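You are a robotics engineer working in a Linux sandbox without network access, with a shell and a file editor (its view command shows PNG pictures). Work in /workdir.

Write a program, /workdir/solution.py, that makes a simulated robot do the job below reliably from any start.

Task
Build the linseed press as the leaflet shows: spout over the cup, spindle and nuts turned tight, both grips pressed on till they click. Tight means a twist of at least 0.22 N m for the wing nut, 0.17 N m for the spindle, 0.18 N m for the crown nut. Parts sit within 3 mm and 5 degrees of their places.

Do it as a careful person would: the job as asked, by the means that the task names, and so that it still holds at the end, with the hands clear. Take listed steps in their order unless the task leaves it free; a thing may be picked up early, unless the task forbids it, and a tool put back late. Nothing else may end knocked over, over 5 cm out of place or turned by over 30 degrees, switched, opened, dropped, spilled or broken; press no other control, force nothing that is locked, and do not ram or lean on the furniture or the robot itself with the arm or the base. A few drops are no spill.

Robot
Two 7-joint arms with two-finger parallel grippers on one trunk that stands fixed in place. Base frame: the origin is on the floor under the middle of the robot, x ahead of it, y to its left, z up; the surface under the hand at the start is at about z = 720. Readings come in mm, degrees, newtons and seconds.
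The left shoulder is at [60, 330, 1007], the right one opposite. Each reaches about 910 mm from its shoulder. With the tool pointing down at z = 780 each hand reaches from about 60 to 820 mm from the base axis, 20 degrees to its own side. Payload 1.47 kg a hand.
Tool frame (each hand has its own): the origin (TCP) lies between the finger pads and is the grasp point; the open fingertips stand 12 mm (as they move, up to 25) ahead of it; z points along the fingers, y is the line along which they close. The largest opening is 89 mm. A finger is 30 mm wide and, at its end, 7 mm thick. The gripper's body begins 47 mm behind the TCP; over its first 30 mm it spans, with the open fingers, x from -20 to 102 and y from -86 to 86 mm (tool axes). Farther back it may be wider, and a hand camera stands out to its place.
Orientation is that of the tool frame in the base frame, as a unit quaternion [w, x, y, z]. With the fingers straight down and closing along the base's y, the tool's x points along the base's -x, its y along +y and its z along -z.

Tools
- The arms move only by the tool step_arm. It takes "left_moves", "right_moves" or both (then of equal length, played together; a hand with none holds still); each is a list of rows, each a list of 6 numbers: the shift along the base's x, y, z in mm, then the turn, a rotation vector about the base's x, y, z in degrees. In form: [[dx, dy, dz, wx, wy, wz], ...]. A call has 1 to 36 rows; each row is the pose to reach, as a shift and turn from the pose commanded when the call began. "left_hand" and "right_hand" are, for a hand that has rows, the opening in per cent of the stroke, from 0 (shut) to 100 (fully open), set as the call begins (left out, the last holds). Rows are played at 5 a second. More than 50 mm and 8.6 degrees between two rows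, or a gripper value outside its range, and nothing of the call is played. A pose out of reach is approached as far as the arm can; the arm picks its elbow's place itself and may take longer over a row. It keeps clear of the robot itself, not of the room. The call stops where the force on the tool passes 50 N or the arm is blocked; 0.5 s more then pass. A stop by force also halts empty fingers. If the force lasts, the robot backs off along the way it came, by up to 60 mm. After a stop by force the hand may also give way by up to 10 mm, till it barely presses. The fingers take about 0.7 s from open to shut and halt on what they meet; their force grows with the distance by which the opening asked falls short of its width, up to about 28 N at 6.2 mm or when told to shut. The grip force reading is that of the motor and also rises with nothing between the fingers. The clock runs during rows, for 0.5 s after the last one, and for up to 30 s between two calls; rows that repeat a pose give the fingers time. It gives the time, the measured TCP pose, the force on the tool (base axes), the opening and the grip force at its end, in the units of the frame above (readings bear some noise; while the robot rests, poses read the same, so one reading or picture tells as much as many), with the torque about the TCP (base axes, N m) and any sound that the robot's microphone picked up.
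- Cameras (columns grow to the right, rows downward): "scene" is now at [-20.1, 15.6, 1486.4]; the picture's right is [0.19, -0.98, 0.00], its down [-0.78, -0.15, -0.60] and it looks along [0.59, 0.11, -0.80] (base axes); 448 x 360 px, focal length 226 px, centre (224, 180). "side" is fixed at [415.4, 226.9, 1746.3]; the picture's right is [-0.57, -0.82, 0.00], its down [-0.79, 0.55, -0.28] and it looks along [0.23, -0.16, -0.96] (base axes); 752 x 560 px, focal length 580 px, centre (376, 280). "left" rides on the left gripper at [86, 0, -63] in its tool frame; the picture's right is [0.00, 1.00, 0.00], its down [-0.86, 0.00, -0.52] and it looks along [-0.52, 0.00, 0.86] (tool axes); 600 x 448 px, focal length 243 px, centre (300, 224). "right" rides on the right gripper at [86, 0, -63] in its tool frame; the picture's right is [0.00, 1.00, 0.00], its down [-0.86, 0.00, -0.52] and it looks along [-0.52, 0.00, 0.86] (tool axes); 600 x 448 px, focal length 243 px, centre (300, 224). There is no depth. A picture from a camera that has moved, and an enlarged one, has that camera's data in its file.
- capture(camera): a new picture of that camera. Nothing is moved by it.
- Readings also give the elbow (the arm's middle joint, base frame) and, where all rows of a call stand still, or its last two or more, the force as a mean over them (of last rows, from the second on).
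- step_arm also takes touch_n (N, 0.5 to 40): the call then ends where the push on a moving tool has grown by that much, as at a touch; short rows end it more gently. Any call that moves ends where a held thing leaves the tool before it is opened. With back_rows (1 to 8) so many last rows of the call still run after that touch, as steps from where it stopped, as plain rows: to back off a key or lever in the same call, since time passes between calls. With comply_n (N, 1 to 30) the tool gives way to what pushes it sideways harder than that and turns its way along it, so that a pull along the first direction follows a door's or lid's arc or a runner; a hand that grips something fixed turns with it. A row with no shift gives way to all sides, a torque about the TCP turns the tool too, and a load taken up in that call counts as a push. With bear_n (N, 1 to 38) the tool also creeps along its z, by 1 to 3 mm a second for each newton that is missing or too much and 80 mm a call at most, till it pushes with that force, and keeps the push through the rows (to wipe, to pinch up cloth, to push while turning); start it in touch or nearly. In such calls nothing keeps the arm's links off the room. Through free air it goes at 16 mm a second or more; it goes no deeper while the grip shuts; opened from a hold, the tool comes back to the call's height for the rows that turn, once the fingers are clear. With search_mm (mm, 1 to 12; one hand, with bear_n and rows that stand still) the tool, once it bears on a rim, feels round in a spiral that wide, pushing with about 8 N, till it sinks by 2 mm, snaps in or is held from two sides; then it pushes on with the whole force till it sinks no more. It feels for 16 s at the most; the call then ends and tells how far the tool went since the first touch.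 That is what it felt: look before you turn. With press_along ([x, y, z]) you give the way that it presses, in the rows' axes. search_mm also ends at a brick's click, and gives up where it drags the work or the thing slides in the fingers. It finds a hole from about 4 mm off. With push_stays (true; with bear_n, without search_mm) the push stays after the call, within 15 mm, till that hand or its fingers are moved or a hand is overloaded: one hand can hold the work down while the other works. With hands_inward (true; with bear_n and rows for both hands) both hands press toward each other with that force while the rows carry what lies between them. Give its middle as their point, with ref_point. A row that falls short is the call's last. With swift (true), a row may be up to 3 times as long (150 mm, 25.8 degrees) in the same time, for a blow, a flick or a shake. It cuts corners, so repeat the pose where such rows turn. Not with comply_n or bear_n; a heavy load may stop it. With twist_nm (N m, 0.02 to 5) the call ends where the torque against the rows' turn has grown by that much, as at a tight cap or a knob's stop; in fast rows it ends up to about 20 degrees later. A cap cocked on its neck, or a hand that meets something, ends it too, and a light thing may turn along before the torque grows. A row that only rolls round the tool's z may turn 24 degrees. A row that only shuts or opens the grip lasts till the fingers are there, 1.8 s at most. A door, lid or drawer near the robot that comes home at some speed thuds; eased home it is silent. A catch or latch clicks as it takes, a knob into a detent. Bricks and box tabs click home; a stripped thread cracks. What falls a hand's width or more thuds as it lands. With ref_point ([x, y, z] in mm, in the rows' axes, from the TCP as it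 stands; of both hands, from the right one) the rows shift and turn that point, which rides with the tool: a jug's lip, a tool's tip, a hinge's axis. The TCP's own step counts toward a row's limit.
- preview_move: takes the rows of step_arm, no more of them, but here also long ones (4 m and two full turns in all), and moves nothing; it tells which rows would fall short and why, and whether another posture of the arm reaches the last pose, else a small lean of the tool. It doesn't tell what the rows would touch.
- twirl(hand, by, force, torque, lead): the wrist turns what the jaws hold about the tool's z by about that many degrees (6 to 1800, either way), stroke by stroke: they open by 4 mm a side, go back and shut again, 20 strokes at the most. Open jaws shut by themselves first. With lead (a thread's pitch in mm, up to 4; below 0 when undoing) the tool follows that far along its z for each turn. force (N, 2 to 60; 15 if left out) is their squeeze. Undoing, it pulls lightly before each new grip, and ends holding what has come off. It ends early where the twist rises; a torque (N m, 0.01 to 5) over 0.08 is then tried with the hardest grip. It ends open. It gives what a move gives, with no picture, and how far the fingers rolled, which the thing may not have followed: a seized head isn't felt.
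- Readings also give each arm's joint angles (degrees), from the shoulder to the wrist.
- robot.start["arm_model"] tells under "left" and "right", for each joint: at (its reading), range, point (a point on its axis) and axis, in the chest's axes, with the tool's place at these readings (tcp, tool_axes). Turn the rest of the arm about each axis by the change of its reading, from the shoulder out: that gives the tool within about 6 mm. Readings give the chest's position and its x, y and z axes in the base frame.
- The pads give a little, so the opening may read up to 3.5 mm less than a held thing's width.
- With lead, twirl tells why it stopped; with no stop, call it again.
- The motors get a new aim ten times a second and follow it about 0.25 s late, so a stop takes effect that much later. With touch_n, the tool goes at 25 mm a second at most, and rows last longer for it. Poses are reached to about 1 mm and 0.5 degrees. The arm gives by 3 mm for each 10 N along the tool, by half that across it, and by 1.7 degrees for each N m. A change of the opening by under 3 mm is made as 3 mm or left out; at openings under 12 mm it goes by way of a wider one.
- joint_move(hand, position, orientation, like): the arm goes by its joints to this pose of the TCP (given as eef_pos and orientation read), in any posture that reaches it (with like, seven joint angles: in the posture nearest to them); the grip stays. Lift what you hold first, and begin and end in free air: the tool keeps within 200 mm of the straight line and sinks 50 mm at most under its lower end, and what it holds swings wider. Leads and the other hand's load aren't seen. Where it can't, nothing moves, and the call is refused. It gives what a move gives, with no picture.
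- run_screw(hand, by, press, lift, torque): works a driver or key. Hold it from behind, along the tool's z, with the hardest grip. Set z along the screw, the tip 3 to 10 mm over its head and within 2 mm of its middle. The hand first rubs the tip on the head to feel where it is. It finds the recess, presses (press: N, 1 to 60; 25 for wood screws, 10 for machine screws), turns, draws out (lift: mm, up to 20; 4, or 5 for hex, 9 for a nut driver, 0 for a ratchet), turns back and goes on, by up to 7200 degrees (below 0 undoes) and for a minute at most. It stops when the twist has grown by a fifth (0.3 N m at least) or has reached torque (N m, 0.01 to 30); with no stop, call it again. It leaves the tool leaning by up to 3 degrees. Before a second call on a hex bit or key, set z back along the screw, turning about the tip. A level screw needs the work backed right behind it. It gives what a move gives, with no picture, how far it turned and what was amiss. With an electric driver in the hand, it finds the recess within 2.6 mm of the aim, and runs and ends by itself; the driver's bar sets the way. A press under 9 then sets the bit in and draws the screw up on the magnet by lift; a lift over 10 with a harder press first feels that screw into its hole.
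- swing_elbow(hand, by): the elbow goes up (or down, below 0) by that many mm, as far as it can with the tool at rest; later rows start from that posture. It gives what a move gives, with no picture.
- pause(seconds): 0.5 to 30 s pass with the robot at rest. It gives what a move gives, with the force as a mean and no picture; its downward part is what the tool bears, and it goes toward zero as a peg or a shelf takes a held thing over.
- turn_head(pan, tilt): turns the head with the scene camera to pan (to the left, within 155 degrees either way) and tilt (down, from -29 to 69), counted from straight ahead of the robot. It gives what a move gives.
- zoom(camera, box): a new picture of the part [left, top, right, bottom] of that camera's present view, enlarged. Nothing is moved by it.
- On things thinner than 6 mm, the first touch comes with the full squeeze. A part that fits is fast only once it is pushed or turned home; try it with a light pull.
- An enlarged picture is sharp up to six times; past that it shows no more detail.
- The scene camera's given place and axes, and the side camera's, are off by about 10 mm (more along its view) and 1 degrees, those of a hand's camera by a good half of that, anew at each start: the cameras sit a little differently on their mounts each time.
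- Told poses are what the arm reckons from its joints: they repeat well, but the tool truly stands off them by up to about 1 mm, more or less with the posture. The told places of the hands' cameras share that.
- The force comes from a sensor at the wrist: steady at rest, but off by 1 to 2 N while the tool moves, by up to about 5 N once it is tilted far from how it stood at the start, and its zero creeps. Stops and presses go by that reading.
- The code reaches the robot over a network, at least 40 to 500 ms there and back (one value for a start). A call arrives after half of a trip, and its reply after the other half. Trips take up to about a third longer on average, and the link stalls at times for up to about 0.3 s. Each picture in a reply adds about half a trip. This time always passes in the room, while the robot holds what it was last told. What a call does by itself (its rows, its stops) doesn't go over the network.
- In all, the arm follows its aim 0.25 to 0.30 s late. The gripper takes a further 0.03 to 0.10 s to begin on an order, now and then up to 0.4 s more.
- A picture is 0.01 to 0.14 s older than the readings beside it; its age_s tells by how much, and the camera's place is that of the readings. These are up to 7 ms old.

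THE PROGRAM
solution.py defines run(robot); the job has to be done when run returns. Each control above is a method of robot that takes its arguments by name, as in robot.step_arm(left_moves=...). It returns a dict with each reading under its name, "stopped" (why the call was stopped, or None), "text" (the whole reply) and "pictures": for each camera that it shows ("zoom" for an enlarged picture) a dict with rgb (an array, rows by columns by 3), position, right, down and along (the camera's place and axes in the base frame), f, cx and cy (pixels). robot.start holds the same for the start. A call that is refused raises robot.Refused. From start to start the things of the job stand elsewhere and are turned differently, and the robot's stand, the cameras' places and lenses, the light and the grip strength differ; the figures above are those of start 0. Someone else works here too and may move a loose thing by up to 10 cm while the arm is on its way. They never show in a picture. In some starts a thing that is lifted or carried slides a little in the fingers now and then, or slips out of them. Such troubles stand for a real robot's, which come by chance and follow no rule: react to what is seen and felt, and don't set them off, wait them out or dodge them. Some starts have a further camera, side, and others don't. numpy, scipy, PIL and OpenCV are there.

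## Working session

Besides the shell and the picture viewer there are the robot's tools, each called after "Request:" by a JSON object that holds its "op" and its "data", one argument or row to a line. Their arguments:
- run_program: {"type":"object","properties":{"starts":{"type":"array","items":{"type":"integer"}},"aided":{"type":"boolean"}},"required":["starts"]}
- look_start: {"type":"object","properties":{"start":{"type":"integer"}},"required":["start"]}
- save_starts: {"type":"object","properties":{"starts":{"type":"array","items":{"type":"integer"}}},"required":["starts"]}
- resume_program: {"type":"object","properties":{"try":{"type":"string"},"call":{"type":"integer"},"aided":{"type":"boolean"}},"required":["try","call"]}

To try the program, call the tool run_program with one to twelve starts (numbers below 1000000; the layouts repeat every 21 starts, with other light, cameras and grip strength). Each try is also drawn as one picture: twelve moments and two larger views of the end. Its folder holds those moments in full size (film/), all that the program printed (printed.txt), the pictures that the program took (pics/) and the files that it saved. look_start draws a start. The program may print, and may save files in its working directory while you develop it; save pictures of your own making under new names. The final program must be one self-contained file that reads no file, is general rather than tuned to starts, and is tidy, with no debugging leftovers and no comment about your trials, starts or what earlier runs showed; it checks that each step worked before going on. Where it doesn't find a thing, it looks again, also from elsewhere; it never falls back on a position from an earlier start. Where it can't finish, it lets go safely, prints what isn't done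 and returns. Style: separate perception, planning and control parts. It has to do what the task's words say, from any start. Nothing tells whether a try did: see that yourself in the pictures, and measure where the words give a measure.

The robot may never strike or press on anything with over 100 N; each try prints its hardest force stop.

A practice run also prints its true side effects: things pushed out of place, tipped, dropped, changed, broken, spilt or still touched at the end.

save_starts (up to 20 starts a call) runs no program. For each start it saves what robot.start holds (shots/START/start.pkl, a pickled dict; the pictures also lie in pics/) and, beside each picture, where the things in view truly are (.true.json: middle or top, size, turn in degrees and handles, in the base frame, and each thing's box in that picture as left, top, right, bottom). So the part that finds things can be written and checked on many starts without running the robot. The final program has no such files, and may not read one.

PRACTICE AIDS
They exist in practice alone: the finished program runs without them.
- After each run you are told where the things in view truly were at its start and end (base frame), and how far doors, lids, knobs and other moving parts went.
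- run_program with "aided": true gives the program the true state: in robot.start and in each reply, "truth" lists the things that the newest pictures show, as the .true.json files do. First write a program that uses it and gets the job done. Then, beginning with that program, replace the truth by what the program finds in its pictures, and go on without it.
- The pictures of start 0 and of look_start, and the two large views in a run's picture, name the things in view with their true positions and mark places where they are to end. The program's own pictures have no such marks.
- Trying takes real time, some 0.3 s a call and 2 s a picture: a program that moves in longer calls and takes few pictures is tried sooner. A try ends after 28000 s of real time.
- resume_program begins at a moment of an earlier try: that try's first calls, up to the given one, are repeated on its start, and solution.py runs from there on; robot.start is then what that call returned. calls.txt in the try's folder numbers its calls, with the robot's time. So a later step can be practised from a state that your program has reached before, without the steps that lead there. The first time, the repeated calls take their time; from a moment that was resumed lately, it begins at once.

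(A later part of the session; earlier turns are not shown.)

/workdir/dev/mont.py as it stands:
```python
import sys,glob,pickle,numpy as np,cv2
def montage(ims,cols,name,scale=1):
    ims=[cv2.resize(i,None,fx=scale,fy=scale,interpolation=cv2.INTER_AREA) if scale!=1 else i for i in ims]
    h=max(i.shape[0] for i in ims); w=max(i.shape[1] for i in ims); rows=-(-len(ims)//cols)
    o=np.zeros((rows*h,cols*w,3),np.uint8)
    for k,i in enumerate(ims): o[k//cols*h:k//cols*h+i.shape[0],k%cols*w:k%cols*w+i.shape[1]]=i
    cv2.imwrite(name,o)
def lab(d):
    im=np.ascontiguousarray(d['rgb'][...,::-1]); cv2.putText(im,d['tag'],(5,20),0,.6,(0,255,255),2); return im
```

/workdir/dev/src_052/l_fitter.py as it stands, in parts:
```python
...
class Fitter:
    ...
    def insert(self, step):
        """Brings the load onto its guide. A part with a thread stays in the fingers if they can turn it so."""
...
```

Request:
{"op": "run_program", "data": {
  "starts": [420,421,422,423,424,425,426,427,428,429,430,431]
}}

```text
start 420: the program ran to its end; ended at 1447 s after 842 calls; force stops 0; side effects: none; picture: runs/052_start420/film.png
truly, at the start (base frame, mm): press base middle [603.0, 36.0, 811.0], turned -90.0 degrees; catch cup middle [486.0, 421.0, 736.0], turned 159.0 degrees; drip pan middle [717.0, 445.0, 729.0], turned 99.0 degrees; drain plate middle [526.0, 345.0, 726.0], turned 82.0 degrees; cage ring middle [651.0, 297.0, 731.0], turned -98.0 degrees; cage ring middle [774.0, 85.0, 731.0], turned -46.0 degrees; cage ring middle [766.0, 173.0, 731.0], turned -89.0 degrees; linseed puck middle [771.0, -1.0, 732.0], turned -164.0 degrees; press piston middle [819.0, -68.0, 738.0], turned 173.0 degrees; crosshead middle [665.0, -178.0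, 732.0], turned -90.0 degrees; pillar middle [727.0, -110.0, 794.0], turned -90.0 degrees; thick washer middle [463.0, -198.0, 723.0], turned 54.0 degrees; pillar middle [727.0, -230.0, 794.0], turned -90.0 degrees; thick washer middle [485.0, -60.0, 723.0], turned 74.0 degrees; turning bar middle [377.0, 82.0, 734.0], turned 39.0 degrees; wing nut middle [422.0, -39.0, 730.0], turned 55.0 degrees
truly, at the end (base frame, mm): press base middle [603.0, 36.0, 811.0], turned -90.0 degrees; catch cup middle [549.0, 36.0, 751.0], turned 128.0 degrees; drip pan middle [616.0, 36.0, 781.0], turned -90.0 degrees; drain plate middle [628.0, 37.0, 782.0], turned 66.0 degrees; cage ring middle [629.0, 36.0, 787.0], turned -144.0 degrees; cage ring middle [628.0, 36.0, 823.0], turned -58.0 degrees; cage ring middle [628.0, 36.0, 805.0], turned -104.0 degrees; linseed puck middle [629.0, 37.0, 800.0], turned -138.0 degrees; press piston middle [628.0, 37.0, 830.0], turned 158.0 degrees; crosshead middle [628.0, 37.0, 872.0], turned -90.0 degrees; pillar middle [628.0, -32.0, 797.0], turned -89.0 degrees; thick washer middle [628.0, -31.0, 881.0], turned 128.0 degrees; pillar middle [629.0, 104.0, 797.0], turned -74.0 degrees; thick washer middle [629.0, 104.0, 881.0], turned 105.0 degrees; turning bar middle [628.0, 36.0, 930.0], turned 18.0 degrees; wing nut middle [628.0, -32.0, 894.0], turned 8.0 degrees
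Trying again: the fingers met something beside the ring.
The wing nut is tight at 0.51 N m.
The wing nut is tight at 0.46 N m.
The spindle is tight at 0.33 N m.
The crown nut is tight at 0.33 N m.
The press is built.

start 421: the program ran to its end; ended at 1380 s after 871 calls; force stops 0; side effects: none; picture: runs/052_start421/film.png
truly, at the start (base frame, mm): press base middle [537.0, 45.0, 811.0], turned -90.0 degrees; catch cup middle [362.0, 160.0, 736.0], turned 12.0 degrees; drip pan middle [707.0, 242.0, 729.0], turned -80.0 degrees; drain plate middle [320.0, 56.0, 726.0], turned 164.0 degrees; cage ring middle [298.0, 271.0, 731.0], turned -78.0 degrees; cage ring middle [534.0, 227.0, 731.0], turned 134.0 degrees; cage ring middle [468.0, 320.0, 731.0], turned -9.0 degrees; linseed puck middle [774.0, -47.0, 732.0], turned -65.0 degrees; press piston middle [755.0, -270.0, 738.0], turned 156.0 degrees; crosshead middle [677.0, 51.0, 732.0], turned 102.0 degrees; pillar middle [685.0, -82.0, 794.0], turned -92.0 degrees; thick washer middle [516.0, -193.0, 723.0], turned -179.0 degrees; pillar middle [681.0, -202.0, 794.0], turned -92.0 degrees; thick washer middle [363.0, -100.0, 723.0], turned 84.0 degrees; turning bar middle [588.0, -163.0, 734.0], turned 75.0 degrees; wing nut middle [371.0, -248.0, 730.0], turned -30.0 degrees
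truly, at the end (base frame, mm): press base middle [537.0, 45.0, 811.0], turned -90.0 degrees; catch cup middle [483.0, 45.0, 751.0], turned 27.0 degrees; drip pan middle [549.0, 45.0, 781.0], turned -89.0 degrees; drain plate middle [562.0, 46.0, 782.0], turned 141.0 degrees; cage ring middle [561.0, 46.0, 787.0], turned -81.0 degrees; cage ring middle [562.0, 45.0, 823.0], turned 108.0 degrees; cage ring middle [561.0, 45.0, 805.0], turned -51.0 degrees; linseed puck middle [561.0, 45.0, 800.0], turned -39.0 degrees; press piston middle [562.0, 45.0, 830.0], turned -175.0 degrees; crosshead middle [562.0, 45.0, 872.0], turned 90.0 degrees; pillar middle [561.0, -23.0, 797.0], turned -105.0 degrees; thick washer middle [562.0, 114.0, 881.0], turned -150.0 degrees; pillar middle [562.0, 113.0, 797.0], turned -74.0 degrees; thick washer middle [561.0, -23.0, 881.0], turned 74.0 degrees; turning bar middle [563.0, 45.0, 930.0], turned 107.0 degrees; wing nut middle [562.0, 113.0, 894.0], turned -54.0 degrees
The wing nut is tight at 0.43 N m.
The wing nut is tight at 0.44 N m.
The spindle is tight at 0.36 N m.
Trying again: the bar slipped out of the fingers.
The crown nut is tight at 0.31 N m.
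The press is built.

start 422: the program ran to its end; ended at 1696 s after 921 calls; force stops 0; side effects: none; picture: runs/052_start422/film.png
truly, at the start (base frame, mm): press base middle [620.0, 23.0, 811.0], turned -88.0 degrees; catch cup middle [397.0, -22.0, 736.0], turned 139.0 degrees; drip pan middle [575.0, 204.0, 729.0], turned -125.0 degrees; drain plate middle [509.0, 385.0, 726.0], turned 171.0 degrees; cage ring middle [724.0, 203.0, 731.0], turned 148.0 degrees; cage ring middle [618.0, 345.0, 731.0], turned 165.0 degrees; cage ring middle [440.0, 156.0, 731.0], turned 53.0 degrees; linseed puck middle [771.0, 0.0, 732.0], turned 88.0 degrees; press piston middle [532.0, -167.0, 738.0], turned -97.0 degrees; crosshead middle [616.0, -233.0, 732.0], turned -95.0 degrees; pillar middle [709.0, -139.0, 794.0], turned -89.0 degrees; thick washer middle [519.0, -260.0, 723.0], turned -101.0 degrees; pillar middle [711.0, -259.0, 794.0], turned -89.0 degrees; thick washer middle [427.0, -154.0, 723.0], turned -87.0 degrees; turning bar middle [867.0, -228.0, 734.0], turned -160.0 degrees; wing nut middle [306.0, -128.0, 730.0], turned -34.0 degrees
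truly, at the end (base frame, mm): press base middle [620.0, 23.0, 811.0], turned -88.0 degrees; catch cup middle [566.0, 21.0, 751.0], turned 111.0 degrees; drip pan middle [633.0, 24.0, 781.0], turned -88.0 degrees; drain plate middle [645.0, 24.0, 782.0], turned 158.0 degrees; cage ring middle [644.0, 24.0, 805.0], turned 122.0 degrees; cage ring middle [644.0, 24.0, 787.0], turned 150.0 degrees; cage ring middle [644.0, 24.0, 823.0], turned 45.0 degrees; linseed puck middle [644.0, 24.0, 800.0], turned 101.0 degrees; press piston middle [644.0, 24.0, 830.0], turned -81.0 degrees; crosshead middle [645.0, 23.0, 872.0], turned -88.0 degrees; pillar middle [643.0, 92.0, 797.0], turned -71.0 degrees; thick washer middle [647.0, -44.0, 881.0], turned -103.0 degrees; pillar middle [648.0, -44.0, 797.0], turned -73.0 degrees; thick washer middle [643.0, 92.0, 881.0], turned -74.0 degrees; turning bar middle [645.0, 23.0, 930.0], turned -129.0 degrees; wing nut middle [642.0, 92.0, 894.0], turned -79.0 degrees
Trying again: the pan is not properly between the fingers.
The wing nut is tight at 0.43 N m.
The wing nut is tight at 0.45 N m.
The spindle is tight at 0.32 N m.
The crown nut is tight at 0.26 N m.
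The press is built.

start 423: the program ran to its end; ended at 1819 s after 889 calls; force stops 0; side effects: none; picture: runs/052_start423/film.png
truly, at the start (base frame, mm): press base middle [601.0, -105.0, 811.0], turned -91.0 degrees; catch cup middle [565.0, 248.0, 736.0], turned -87.0 degrees; drip pan middle [750.0, 67.0, 729.0], turned -71.0 degrees; drain plate middle [507.0, 155.0, 726.0], turned 6.0 degrees; cage ring middle [414.0, 138.0, 731.0], turned -124.0 degrees; cage ring middle [762.0, -37.0, 731.0], turned -95.0 degrees; cage ring middle [668.0, 189.0, 731.0], turned -43.0 degrees; linseed puck middle [789.0, -156.0, 732.0], turned -167.0 degrees; press piston middle [438.0, -42.0, 738.0], turned -46.0 degrees; crosshead middle [649.0, -322.0, 732.0], turned -88.0 degrees; pillar middle [734.0, -272.0, 794.0], turned -94.0 degrees; thick washer middle [370.0, -429.0, 723.0], turned -92.0 degrees; pillar middle [727.0, -392.0, 794.0], turned -94.0 degrees; thick washer middle [519.0, -239.0, 723.0], turned 6.0 degrees; turning bar middle [533.0, -323.0, 734.0], turned -168.0 degrees; wing nut middle [419.0, -129.0, 730.0], turned -98.0 degrees
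truly, at the end (base frame, mm): press base middle [601.0, -105.0, 811.0], turned -91.0 degrees; catch cup middle [547.0, -105.0, 751.0], turned -88.0 degrees; drip pan middle [613.0, -106.0, 781.0], turned -91.0 degrees; drain plate middle [625.0, -106.0, 782.0], turned 5.0 degrees; cage ring middle [625.0, -105.0, 787.0], turned -175.0 degrees; cage ring middle [626.0, -105.0, 823.0], turned -61.0 degrees; cage ring middle [626.0, -105.0, 805.0], turned -90.0 degrees; linseed puck middle [626.0, -106.0, 800.0], turned 144.0 degrees; press piston middle [625.0, -105.0, 830.0], turned -49.0 degrees; crosshead middle [626.0, -106.0, 872.0], turned -91.0 degrees; pillar middle [625.0, -174.0, 797.0], turned -90.0 degrees; thick washer middle [627.0, -38.0, 881.0], turned -61.0 degrees; pillar middle [626.0, -38.0, 797.0], turned -60.0 degrees; thick washer middle [624.0, -174.0, 881.0], turned 15.0 degrees; turning bar middle [626.0, -106.0, 930.0], turned -94.0 degrees; wing nut middle [627.0, -38.0, 894.0], turned -170.0 degrees
Trying again: the fingers met something beside the pan.
Trying again: the pan has moved.
Trying again: the pan has moved.
The wing nut is tight at 0.44 N m.
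The wing nut is tight at 0.46 N m.
The spindle is tight at 0.35 N m.
Trying again: the bar slipped out of the fingers.
The crown nut is tight at 0.33 N m.
The press is built.

start 424: the program ran to its end; ended at 1587 s after 930 calls; force stops 0; side effects: none; picture: runs/052_start424/film.png
truly, at the start (base frame, mm): press base middle [537.0, -55.0, 811.0], turned -90.0 degrees; catch cup middle [335.0, 260.0, 736.0], turned -119.0 degrees; drip pan middle [701.0, 10.0, 729.0], turned 96.0 degrees; drain plate middle [252.0, 193.0, 726.0], turned -63.0 degrees; cage ring middle [463.0, 167.0, 731.0], turned 78.0 degrees; cage ring middle [340.0, 108.0, 731.0], turned -49.0 degrees; cage ring middle [639.0, 122.0, 731.0], turned -72.0 degrees; linseed puck middle [728.0, 188.0, 732.0], turned 170.0 degrees; press piston middle [398.0, -70.0, 738.0], turned 136.0 degrees; crosshead middle [354.0, -199.0, 732.0], turned -104.0 degrees; pillar middle [684.0, -221.0, 794.0], turned -93.0 degrees; thick washer middle [536.0, -338.0, 723.0], turned -82.0 degrees; pillar middle [677.0, -341.0, 794.0], turned -93.0 degrees; thick washer middle [686.0, -88.0, 723.0], turned -127.0 degrees; turning bar middle [477.0, -246.0, 734.0], turned 30.0 degrees; wing nut middle [418.0, -321.0, 730.0], turned 12.0 degrees
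truly, at the end (base frame, mm): press base middle [537.0, -55.0, 811.0], turned -90.0 degrees; catch cup middle [483.0, -55.0, 751.0], turned -119.0 degrees; drip pan middle [550.0, -55.0, 781.0], turned -90.0 degrees; drain plate middle [562.0, -54.0, 782.0], turned -105.0 degrees; cage ring middle [562.0, -54.0, 823.0], turned 49.0 degrees; cage ring middle [562.0, -53.0, 805.0], turned -47.0 degrees; cage ring middle [562.0, -54.0, 787.0], turned -108.0 degrees; linseed puck middle [561.0, -54.0, 800.0], turned 141.0 degrees; press piston middle [561.0, -54.0, 830.0], turned 121.0 degrees; crosshead middle [563.0, -55.0, 872.0], turned -90.0 degrees; pillar middle [562.0, 13.0, 797.0], turned -75.0 degrees; thick washer middle [562.0, 14.0, 881.0], turned -53.0 degrees; pillar middle [563.0, -123.0, 797.0], turned -60.0 degrees; thick washer middle [563.0, -122.0, 881.0], turned -127.0 degrees; turning bar middle [563.0, -55.0, 930.0], turned 20.0 degrees; wing nut middle [562.0, 13.0, 894.0], turned 9.0 degrees
Trying again: the plate slipped out of the fingers.
Trying again: the plate slipped out of the fingers.
Trying again: the puck is not properly between the fingers.
The wing nut is tight at 0.45 N m.
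The wing nut is tight at 0.42 N m.
The spindle is tight at 0.33 N m.
The crown nut is tight at 0.35 N m.
Trying again: the grip slipped out of the fingers.
The press is built.

start 425: the program ran to its end; ended at 1748 s after 947 calls; force stops 0; side effects: none; picture: runs/052_start425/film.png
truly, at the start (base frame, mm): press base middle [569.0, 43.0, 811.0], turned -91.0 degrees; catch cup middle [450.0, 272.0, 736.0], turned -147.0 degrees; drip pan middle [741.0, 189.0, 729.0], turned 174.0 degrees; drain plate middle [700.0, 390.0, 726.0], turned -176.0 degrees; cage ring middle [326.0, 230.0, 731.0], turned 92.0 degrees; cage ring middle [614.0, 244.0, 731.0], turned 67.0 degrees; cage ring middle [665.0, 467.0, 731.0], turned 167.0 degrees; linseed puck middle [517.0, 191.0, 732.0], turned 81.0 degrees; press piston middle [379.0, -215.0, 738.0], turned 125.0 degrees; crosshead middle [594.0, -212.0, 732.0], turned -50.0 degrees; pillar middle [710.0, -129.0, 794.0], turned -82.0 degrees; thick washer middle [648.0, -107.0, 723.0], turned 63.0 degrees; pillar middle [727.0, -247.0, 794.0], turned -82.0 degrees; thick washer middle [447.0, -99.0, 723.0], turned 20.0 degrees; turning bar middle [451.0, 26.0, 734.0], turned 90.0 degrees; wing nut middle [459.0, -199.0, 730.0], turned 141.0 degrees
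truly, at the end (base frame, mm): press base middle [569.0, 43.0, 811.0], turned -91.0 degrees; catch cup middle [515.0, 44.0, 751.0], turned -149.0 degrees; drip pan middle [582.0, 43.0, 781.0], turned -91.0 degrees; drain plate middle [593.0, 43.0, 782.0], turned 164.0 degrees; cage ring middle [593.0, 43.0, 787.0], turned 70.0 degrees; cage ring middle [593.0, 42.0, 805.0], turned 38.0 degrees; cage ring middle [593.0, 42.0, 823.0], turned 106.0 degrees; linseed puck middle [593.0, 44.0, 800.0], turned 74.0 degrees; press piston middle [593.0, 42.0, 830.0], turned 155.0 degrees; crosshead middle [594.0, 43.0, 872.0], turned 89.0 degrees; pillar middle [592.0, -26.0, 797.0], turned -46.0 degrees; thick washer middle [593.0, -25.0, 881.0], turned 68.0 degrees; pillar middle [595.0, 110.0, 797.0], turned -48.0 degrees; thick washer middle [596.0, 111.0, 881.0], turned 45.0 degrees; turning bar middle [594.0, 43.0, 930.0], turned 160.0 degrees; wing nut middle [595.0, 111.0, 894.0], turned 142.0 degrees
Trying again: the pan slipped out of the fingers.
Trying again: the pan has moved.
Trying again: the pan has moved.
Trying again: the ring slipped out of the fingers.
Trying again: the washer is not properly between the fingers.
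The wing nut is tight at 0.44 N m.
The wing nut is tight at 0.45 N m.
The spindle is tight at 0.33 N m.
The crown nut is tight at 0.25 N m.
The press is built.

start 426: the program ran to its end; ended at 1610 s after 904 calls; force stops 0; side effects: none; picture: runs/052_start426/film.png
truly, at the start (base frame, mm): press base middle [600.0, -39.0, 811.0], turned -93.0 degrees; catch cup middle [568.0, 198.0, 736.0], turned 138.0 degrees; drip pan middle [757.0, 150.0, 729.0], turned 30.0 degrees; drain plate middle [492.0, 274.0, 726.0], turned 106.0 degrees; cage ring middle [411.0, 326.0, 731.0], turned -64.0 degrees; cage ring middle [684.0, 305.0, 731.0], turned -79.0 degrees; cage ring middle [786.0, -26.0, 731.0], turned 25.0 degrees; linseed puck middle [713.0, -193.0, 732.0], turned 2.0 degrees; press piston middle [502.0, -328.0, 738.0], turned -14.0 degrees; crosshead middle [916.0, -244.0, 732.0], turned 112.0 degrees; pillar middle [648.0, -193.0, 794.0], turned -91.0 degrees; thick washer middle [565.0, -374.0, 723.0], turned -154.0 degrees; pillar middle [645.0, -313.0, 794.0], turned -91.0 degrees; thick washer middle [477.0, -58.0, 723.0], turned 97.0 degrees; turning bar middle [579.0, -262.0, 734.0], turned -84.0 degrees; wing nut middle [364.0, -40.0, 730.0], turned -142.0 degrees
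truly, at the end (base frame, mm): press base middle [600.0, -39.0, 811.0], turned -94.0 degrees; catch cup middle [547.0, -35.0, 751.0], turned 135.0 degrees; drip pan middle [613.0, -39.0, 781.0], turned -95.0 degrees; drain plate middle [625.0, -41.0, 782.0], turned 84.0 degrees; cage ring middle [625.0, -40.0, 787.0], turned -116.0 degrees; cage ring middle [625.0, -40.0, 805.0], turned -128.0 degrees; cage ring middle [625.0, -40.0, 823.0], turned -20.0 degrees; linseed puck middle [625.0, -40.0, 800.0], turned 10.0 degrees; press piston middle [625.0, -40.0, 830.0], turned 13.0 degrees; crosshead middle [625.0, -39.0, 872.0], turned -94.0 degrees; pillar middle [629.0, 28.0, 797.0], turned -78.0 degrees; thick washer middle [621.0, -108.0, 881.0], turned -153.0 degrees; pillar middle [620.0, -108.0, 797.0], turned -49.0 degrees; thick washer middle [630.0, 28.0, 881.0], turned 101.0 degrees; turning bar middle [625.0, -40.0, 930.0], turned -164.0 degrees; wing nut middle [621.0, -108.0, 894.0], turned -174.0 degrees
Trying again: the pan has slid in the fingers.
The wing nut is tight at 0.43 N m.
The wing nut is tight at 0.43 N m.
The spindle is tight at 0.36 N m.
The crown nut is tight at 0.35 N m.
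The press is built.

start 427: the program ran to its end; ended at 1604 s after 887 calls; force stops 0; side effects: none; picture: runs/052_start427/film.png
truly, at the start (base frame, mm): press base middle [575.0, 43.0, 811.0], turned -88.0 degrees; catch cup middle [405.0, -20.0, 736.0], turned 126.0 degrees; drip pan middle [778.0, 198.0, 729.0], turned 21.0 degrees; drain plate middle [564.0, 205.0, 726.0], turned -153.0 degrees; cage ring middle [523.0, 313.0, 731.0], turned -63.0 degrees; cage ring middle [409.0, 405.0, 731.0], turned 179.0 degrees; cage ring middle [640.0, 278.0, 731.0], turned 99.0 degrees; linseed puck middle [750.0, 23.0, 732.0], turned -18.0 degrees; press piston middle [505.0, -182.0, 738.0], turned 74.0 degrees; crosshead middle [371.0, -272.0, 732.0], turned 103.0 degrees; pillar middle [747.0, -68.0, 794.0], turned -99.0 degrees; thick washer middle [433.0, 66.0, 723.0], turned 179.0 degrees; pillar middle [727.0, -187.0, 794.0], turned -100.0 degrees; thick washer middle [474.0, -108.0, 723.0], turned -27.0 degrees; turning bar middle [597.0, -208.0, 734.0], turned 95.0 degrees; wing nut middle [724.0, -258.0, 730.0], turned 44.0 degrees
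truly, at the end (base frame, mm): press base middle [575.0, 43.0, 811.0], turned -88.0 degrees; catch cup middle [521.0, 41.0, 751.0], turned 158.0 degrees; drip pan middle [587.0, 44.0, 781.0], turned -88.0 degrees; drain plate middle [599.0, 45.0, 782.0], turned 174.0 degrees; cage ring middle [600.0, 44.0, 787.0], turned -110.0 degrees; cage ring middle [600.0, 44.0, 805.0], turned 116.0 degrees; cage ring middle [600.0, 43.0, 823.0], turned 58.0 degrees; linseed puck middle [599.0, 44.0, 800.0], turned -7.0 degrees; press piston middle [599.0, 43.0, 830.0], turned 92.0 degrees; crosshead middle [600.0, 44.0, 872.0], turned 92.0 degrees; pillar middle [601.0, -24.0, 797.0], turned -89.0 degrees; thick washer middle [602.0, -23.0, 881.0], turned 166.0 degrees; pillar middle [597.0, 111.0, 797.0], turned -44.0 degrees; thick washer middle [596.0, 112.0, 881.0], turned -10.0 degrees; turning bar middle [600.0, 44.0, 930.0], turned -46.0 degrees; wing nut middle [602.0, -24.0, 894.0], turned 13.0 degrees
The wing nut is tight at 0.46 N m.
The wing nut is tight at 0.42 N m.
Trying again: the spindle is not where it was.
The spindle is tight at 0.38 N m.
The crown nut is tight at 0.32 N m.
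The press is built.

start 428: the program ran to its end; ended at 1615 s after 849 calls; force stops 0; side effects: none; picture: runs/052_start428/film.png
truly, at the start (base frame, mm): press base middle [546.0, 106.0, 811.0], turned -89.0 degrees; catch cup middle [683.0, 337.0, 736.0], turned 6.0 degrees; drip pan middle [720.0, 233.0, 729.0], turned 105.0 degrees; drain plate middle [311.0, 102.0, 726.0], turned 12.0 degrees; cage ring middle [697.0, 96.0, 731.0], turned -9.0 degrees; cage ring middle [450.0, 305.0, 731.0], turned 102.0 degrees; cage ring middle [575.0, 336.0, 731.0], turned 102.0 degrees; linseed puck middle [533.0, 431.0, 732.0], turned 25.0 degrees; press piston middle [731.0, 2.0, 738.0], turned 97.0 degrees; crosshead middle [749.0, -176.0, 732.0], turned 88.0 degrees; pillar middle [677.0, -110.0, 794.0], turned -90.0 degrees; thick washer middle [353.0, -209.0, 723.0], turned -84.0 degrees; pillar middle [677.0, -230.0, 794.0], turned -90.0 degrees; thick washer middle [324.0, -90.0, 723.0], turned 163.0 degrees; turning bar middle [547.0, -145.0, 734.0], turned -85.0 degrees; wing nut middle [607.0, -78.0, 730.0], turned 113.0 degrees
truly, at the end (base frame, mm): press base middle [546.0, 106.0, 811.0], turned -89.0 degrees; catch cup middle [492.0, 105.0, 751.0], turned -8.0 degrees; drip pan middle [559.0, 106.0, 781.0], turned -89.0 degrees; drain plate middle [570.0, 107.0, 782.0], turned -2.0 degrees; cage ring middle [570.0, 107.0, 823.0], turned -18.0 degrees; cage ring middle [570.0, 107.0, 805.0], turned 59.0 degrees; cage ring middle [569.0, 107.0, 787.0], turned 88.0 degrees; linseed puck middle [569.0, 107.0, 800.0], turned -36.0 degrees; press piston middle [569.0, 107.0, 830.0], turned 82.0 degrees; crosshead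 middle [571.0, 107.0, 872.0], turned 91.0 degrees; pillar middle [569.0, 174.0, 797.0], turned -43.0 degrees; thick washer middle [570.0, 174.0, 881.0], turned -43.0 degrees; pillar middle [572.0, 38.0, 797.0], turned -59.0 degrees; thick washer middle [572.0, 39.0, 881.0], turned -163.0 degrees; turning bar middle [570.0, 107.0, 930.0], turned -40.0 degrees; wing nut middle [569.0, 175.0, 894.0], turned 125.0 degrees
The wing nut is tight at 0.47 N m.
The wing nut is tight at 0.49 N m.
The spindle is tight at 0.34 N m.
The crown nut is tight at 0.28 N m.
The press is built.

start 429: the program ran to its end; ended at 1145 s after 742 calls; force stops 0; side effects: none; picture: runs/052_start429/film.png
truly, at the start (base frame, mm): press base middle [587.0, 45.0, 811.0], turned -90.0 degrees; catch cup middle [585.0, 199.0, 736.0], turned -116.0 degrees; drip pan middle [755.0, 230.0, 729.0], turned -41.0 degrees; drain plate middle [517.0, 275.0, 726.0], turned -5.0 degrees; cage ring middle [661.0, 412.0, 731.0], turned 70.0 degrees; cage ring middle [379.0, 370.0, 731.0], turned 55.0 degrees; cage ring middle [762.0, 408.0, 731.0], turned -124.0 degrees; linseed puck middle [617.0, 293.0, 732.0], turned -39.0 degrees; press piston middle [720.0, 27.0, 738.0], turned -134.0 degrees; crosshead middle [651.0, -191.0, 732.0], turned -81.0 degrees; pillar middle [733.0, -137.0, 794.0], turned -81.0 degrees; thick washer middle [747.0, -75.0, 723.0], turned -157.0 degrees; pillar middle [751.0, -256.0, 794.0], turned -81.0 degrees; thick washer middle [353.0, -317.0, 723.0], turned 148.0 degrees; turning bar middle [783.0, 41.0, 734.0], turned -90.0 degrees; wing nut middle [464.0, -125.0, 730.0], turned -105.0 degrees
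truly, at the end (base frame, mm): press base middle [587.0, 45.0, 811.0], turned -90.0 degrees; catch cup middle [533.0, 45.0, 751.0], turned -117.0 degrees; drip pan middle [601.0, 45.0, 781.0], turned -90.0 degrees; drain plate middle [612.0, 44.0, 782.0], turned -16.0 degrees; cage ring middle [611.0, 45.0, 805.0], turned 10.0 degrees; cage ring middle [612.0, 45.0, 787.0], turned 40.0 degrees; cage ring middle [611.0, 45.0, 823.0], turned 178.0 degrees; linseed puck middle [613.0, 45.0, 800.0], turned -59.0 degrees; press piston middle [612.0, 45.0, 830.0], turned -133.0 degrees; crosshead middle [613.0, 45.0, 872.0], turned -90.0 degrees; pillar middle [613.0, 113.0, 797.0], turned -48.0 degrees; thick washer middle [613.0, 113.0, 881.0], turned -138.0 degrees; pillar middle [612.0, -23.0, 797.0], turned -45.0 degrees; thick washer middle [612.0, -23.0, 881.0], turned 163.0 degrees; turning bar middle [783.0, 41.0, 734.0], turned -90.0 degrees; wing nut middle [612.0, -23.0, 894.0], turned -173.0 degrees
Trying again: the puck slipped out of the fingers.
Trying again: the pillar slipped out of the fingers.
The wing nut is tight at 0.42 N m.
The wing nut is tight at 0.42 N m.
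Trying again: the spindle slipped out of the fingers.
Trying again: the fingers met something beside the spindle.
Trying again: the fingers met something beside the spindle.
Trying again: the fingers met something beside the spindle.
Trying again: the fingers met something beside the spindle.
Trying again: the fingers met something beside the spindle.
Trying again: the fingers met something beside the spindle.
Trying again: the fingers met something beside the spindle.
Stopped because the fingers met something beside the spindle. Not fitted: spindle, bar, crown nut, grip, grip.

start 430: the program ran to its end; ended at 1902 s after 1168 calls; force stops 0; side effects: none; picture: runs/052_start430/film.png
truly, at the start (base frame, mm): press base middle [585.0, -62.0, 811.0], turned -89.0 degrees; catch cup middle [353.0, 242.0, 736.0], turned 78.0 degrees; drip pan middle [723.0, 231.0, 729.0], turned 129.0 degrees; drain plate middle [484.0, 380.0, 726.0], turned 161.0 degrees; cage ring middle [798.0, -20.0, 731.0], turned 95.0 degrees; cage ring middle [788.0, 80.0, 731.0], turned 18.0 degrees; cage ring middle [381.0, 48.0, 731.0], turned -113.0 degrees; linseed puck middle [534.0, 198.0, 732.0], turned 101.0 degrees; press piston middle [720.0, -83.0, 738.0], turned 5.0 degrees; crosshead middle [557.0, -259.0, 732.0], turned -112.0 degrees; pillar middle [749.0, -217.0, 794.0], turned -93.0 degrees; thick washer middle [640.0, -334.0, 723.0], turned -150.0 degrees; pillar middle [743.0, -336.0, 794.0], turned -93.0 degrees; thick washer middle [649.0, -233.0, 723.0], turned -79.0 degrees; turning bar middle [373.0, -142.0, 734.0], turned -65.0 degrees; wing nut middle [816.0, -206.0, 730.0], turned 123.0 degrees
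truly, at the end (base frame, mm): press base middle [585.0, -62.0, 811.0], turned -90.0 degrees; catch cup middle [531.0, -62.0, 751.0], turned 34.0 degrees; drip pan middle [599.0, -62.0, 781.0], turned -90.0 degrees; drain plate middle [610.0, -62.0, 782.0], turned 131.0 degrees; cage ring middle [609.0, -62.0, 823.0], turned 145.0 degrees; cage ring middle [609.0, -62.0, 805.0], turned 51.0 degrees; cage ring middle [610.0, -62.0, 787.0], turned -107.0 degrees; linseed puck middle [610.0, -62.0, 800.0], turned 71.0 degrees; press piston middle [609.0, -62.0, 830.0], turned 20.0 degrees; crosshead middle [610.0, -62.0, 872.0], turned -90.0 degrees; pillar middle [610.0, 6.0, 797.0], turned -44.0 degrees; thick washer middle [610.0, 7.0, 881.0], turned -119.0 degrees; pillar middle [610.0, -130.0, 797.0], turned -74.0 degrees; thick washer middle [611.0, -129.0, 881.0], turned -74.0 degrees; turning bar middle [610.0, -62.0, 930.0], turned 180.0 degrees; wing nut middle [611.0, -130.0, 894.0], turned 80.0 degrees
Trying again: the ring slipped out of the fingers.
The wing nut is tight at 0.43 N m.
The wing nut is tight at 0.56 N m.
The spindle is tight at 0.34 N m.
The crown nut is tight at 0.30 N m.
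Trying again: the place for the grip is not clearly seen.
Trying again: the grip does not go into its place.
Trying again: the place for the grip is not clearly seen.
Trying again: the grip does not go into its place.
Trying again: the grip does not sit in its place.
Trying again: the grip has slid in the fingers.
Trying again: the grip does not go into its place.
Trying again: the grip has not clicked.
Stopped because the place for the grip is not clearly seen. Not fitted: grip.

start 431: the program ran to its end; ended at 1865 s after 947 calls; force stops 0; side effects: none; picture: runs/052_start431/film.png
truly, at the start (base frame, mm): press base middle [580.0, -19.0, 811.0], turned 170.0 degrees; catch cup middle [756.0, 158.0, 736.0], turned 18.0 degrees; drip pan middle [896.0, -154.0, 729.0], turned -86.0 degrees; drain plate middle [382.0, 105.0, 726.0], turned 96.0 degrees; cage ring middle [615.0, 331.0, 731.0], turned -94.0 degrees; cage ring middle [754.0, -88.0, 731.0], turned 153.0 degrees; cage ring middle [701.0, 247.0, 731.0], turned 86.0 degrees; linseed puck middle [530.0, 197.0, 732.0], turned -173.0 degrees; press piston middle [418.0, -250.0, 738.0], turned 67.0 degrees; crosshead middle [652.0, -217.0, 732.0], turned -84.0 degrees; pillar middle [738.0, -231.0, 794.0], turned -96.0 degrees; thick washer middle [629.0, -378.0, 723.0], turned -36.0 degrees; pillar middle [727.0, -350.0, 794.0], turned -96.0 degrees; thick washer middle [511.0, -217.0, 723.0], turned 21.0 degrees; turning bar middle [343.0, -364.0, 734.0], turned 107.0 degrees; wing nut middle [916.0, -259.0, 730.0], turned 133.0 degrees
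truly, at the end (base frame, mm): press base middle [580.0, -19.0, 811.0], turned 170.0 degrees; catch cup middle [589.0, 34.0, 751.0], turned -21.0 degrees; drip pan middle [578.0, -32.0, 781.0], turned 170.0 degrees; drain plate middle [576.0, -44.0, 782.0], turned 83.0 degrees; cage ring middle [575.0, -45.0, 787.0], turned -134.0 degrees; cage ring middle [576.0, -44.0, 823.0], turned 163.0 degrees; cage ring middle [575.0, -44.0, 805.0], turned 43.0 degrees; linseed puck middle [575.0, -46.0, 800.0], turned 156.0 degrees; press piston middle [576.0, -45.0, 830.0], turned 85.0 degrees; crosshead middle [576.0, -44.0, 872.0], turned -10.0 degrees; pillar middle [509.0, -32.0, 797.0], turned -55.0 degrees; thick washer middle [509.0, -32.0, 881.0], turned 81.0 degrees; pillar middle [642.0, -56.0, 797.0], turned -70.0 degrees; thick washer middle [643.0, -55.0, 881.0], turned 18.0 degrees; turning bar middle [576.0, -44.0, 930.0], turned -78.0 degrees; wing nut middle [509.0, -32.0, 894.0], turned 60.0 degrees
The wing nut is tight at 0.42 N m.
The wing nut is tight at 0.49 N m.
The spindle is tight at 0.37 N m.
The crown nut is tight at 0.33 N m.
The press is built.
```

```bash
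cd /workdir; ls runs/052_start429 runs/052_start429/film; ls runs/052_start429/pics | wc -l; ls runs/052_start429/pics | sort -n | grep png | tail -40 | tr '\n' ' '; tail -120 runs/052_start429/calls.txt | awk '{printf "%s | ", $0}' | cut -c1-4000; cat dev/pm.py
```

```text
runs/052_start429:
calls.txt
film
film.png
pics
printed.txt
solution.py

runs/052_start429/film:
00_0s.png
01_64s.png
02_100s.png
03_147s.png
04_208s.png
05_293s.png
06_367s.png
07_509s.png
08_697s.png
09_863s.png
10_1008s.png
11_1145s.png
318
458_zoom.png 460_zoom.png 461_zoom.png 544_zoom.png 549_zoom.png 558_zoom.png 560_zoom.png 561_zoom.png 645_zoom.png 650_zoom.png 661_zoom.png 664_zoom.png 668_zoom.png 669_zoom.png 670_zoom.png 671_zoom.png 674_zoom.png 677_zoom.png 681_zoom.png 690_zoom.png 693_zoom.png 697_zoom.png 707_zoom.png 710_zoom.png 713_zoom.png 722_zoom.png 725_zoom.png 728_zoom.png 737_zoom.png 740_zoom.png 744_zoom.png 753_zoom.png 756_zoom.png 760_zoom.png 769_zoom.png 772_zoom.png 775_zoom.png 784_zoom.png 787_zoom.png 791_zoom.png 623 964.8 s joint_move | 624 966.0 s step_arm | 625 966.1 s zoom | 626 970.0 s step_arm | 627 973.7 s joint_move | 628 975.7 s step_arm | 629 975.8 s zoom | 630 976.9 s step_arm | 631 978.9 s step_arm | 632 979.9 s step_arm | 633 981.3 s step_arm | 634 982.9 s step_arm | 635 986.5 s joint_move | 636 987.9 s step_arm | 637 988.9 s step_arm | 638 989.0 s zoom | 639 991.2 s joint_move | 640 992.4 s step_arm | 641 992.5 s zoom | 642 996.0 s step_arm | 643 999.9 s joint_move | 644 1001.9 s step_arm | 645 1001.9 s zoom | 646 1003.7 s step_arm | 647 1005.8 s step_arm | 648 1006.8 s step_arm | 649 1008.4 s step_arm | 650 1010.0 s step_arm | 651 1013.6 s joint_move | 652 1015.0 s step_arm | 653 1016.2 s step_arm | 654 1016.2 s zoom | 655 1018.4 s joint_move |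 656 1019.6 s step_arm | 657 1019.7 s zoom | 658 1024.5 s joint_move | 659 1025.8 s step_arm | 660 1025.9 s zoom | 661 1027.3 s step_arm | 662 1029.2 s step_arm | 663 1030.2 s step_arm | 664 1031.6 s step_arm | 665 1032.7 s step_arm | 666 1034.2 s joint_move | 667 1035.4 s step_arm | 668 1036.7 s step_arm | 669 1036.7 s zoom | 670 1038.9 s joint_move | 671 1040.1 s step_arm | 672 1040.2 s zoom | 673 1044.4 s joint_move | 674 1046.0 s step_arm | 675 1046.1 s zoom | 676 1047.6 s step_arm | 677 1049.6 s step_arm | 678 1050.6 s step_arm | 679 1052.0 s step_arm | 680 1053.0 s step_arm | 681 1054.5 s joint_move | 682 1055.7 s step_arm | 683 1056.8 s step_arm | 684 1056.9 s zoom | 685 1059.2 s joint_move | 686 1060.3 s step_arm | 687 1060.4 s zoom | 688 1064.9 s joint_move | 689 1066.6 s step_arm | 690 1066.6 s zoom | 691 1067.8 s step_arm | 692 1070.2 s step_arm | 693 1071.2 s step_arm | 694 1072.6 s step_arm | 695 1073.7 s step_arm | 696 1075.2 s joint_move | 697 1076.4 s step_arm | 698 1077.6 s step_arm | 699 1077.6 s zoom | 700 1080.0 s joint_move | 701 1081.2 s step_arm | 702 1081.3 s zoom | 703 1085.2 s step_arm | 704 1087.0 s joint_move | 705 1089.0 s step_arm | 706 1089.0 s zoom | 707 1090.7 s step_arm | 708 1093.4 s step_arm | 709 1094.4 s step_arm | 710 1095.8 s step_arm | 711 1096.9 s step_arm | 712 1098.1 s joint_move | 713 1099.3 s step_arm | 714 1100.5 s step_arm | 715 1100.5 s zoom | 716 1102.8 s joint_move | 717 1104.0 s step_arm | 718 1104.0 s zoom | 719 1109.1 s joint_move | 720 1110.5 s step_arm | 721 1110.6 s zoom | 722 1112.0 s step_arm | 723 1114.3 s step_arm | 724 1115.3 s step_arm | 725 1116.7 s step_arm | 726 1118.9 s joint_move | 727 1120.0 s step_arm | 728 1121.2 s step_arm | 729 1121.3 s zoom | 730 1123.5 s joint_move | 731 1124.7 s step_arm | 732 1124.7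 s zoom | 733 1128.4 s step_arm | 734 1132.3 s joint_move | 735 1134.3 s step_arm | 736 1134.4 s zoom | 737 1135.6 s step_arm | 738 1137.6 s step_arm | 739 1138.6 s step_arm | 740 1140.0 s step_arm | 741 1140.8 s step_arm | 742 1145.3 s joint_move | 
import sys,glob,cv2,os
sys.path.insert(0,'/workdir/dev')
from mont import montage
r=sys.argv[1]; a=int(sys.argv[2]); b=int(sys.argv[3]); sc=float(sys.argv[4]) if len(sys.argv)>4 else .62
fs=[f for f in sorted(glob.glob(f'/workdir/runs/{r}/dbg/*.jpg')) if a<=int(os.path.basename(f)[:4])<=b and (len(sys.argv)<6 or any(k in f for k in sys.argv[5].split(',')))]
montage([cv2.imread(f) for f in fs],min(len(fs),int(1500/(600*sc))),'/tmp/m.png',sc)
```

View /workdir/runs/052_start429/film.png

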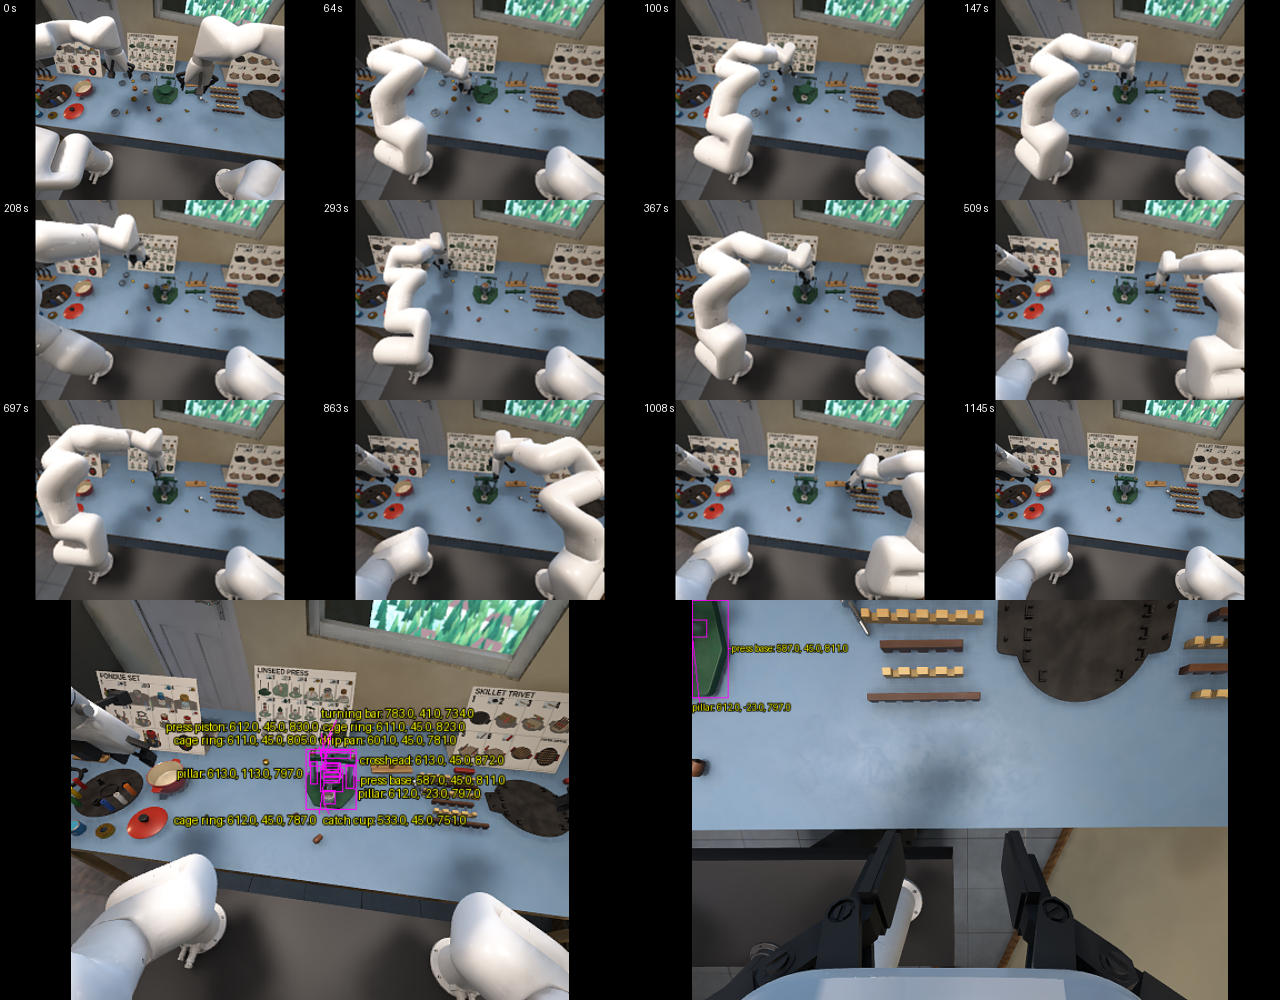

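```bash
cd /workdir && cat > dev/pp.py <<'EOF'
import sys,glob,cv2,os
sys.path.insert(0,'/workdir/dev')
from mont import montage
r=sys.argv[1]; a=int(sys.argv[2]); b=int(sys.argv[3]); sc=float(sys.argv[4]) if len(sys.argv)>4 else .62
num=lambda f:int(os.path.basename(f).split('_')[0])
fs=sorted([f for f in glob.glob(f'/workdir/runs/{r}/pics/*.png') if a<=num(f)<=b],key=num)
ims=[]
for f in fs:
    im=cv2.resize(cv2.imread(f),(600,448)); cv2.putText(im,os.path.basename(f)[:-4],(5,25),0,.9,(0,255,255),2); ims.append(im)
montage(ims,min(len(fs),int(1500/(600*sc))),'/tmp/m.png',sc)
EOF
python3 dev/pp.py 052_start429 640 725 0.5
```

```text
(no output)
```

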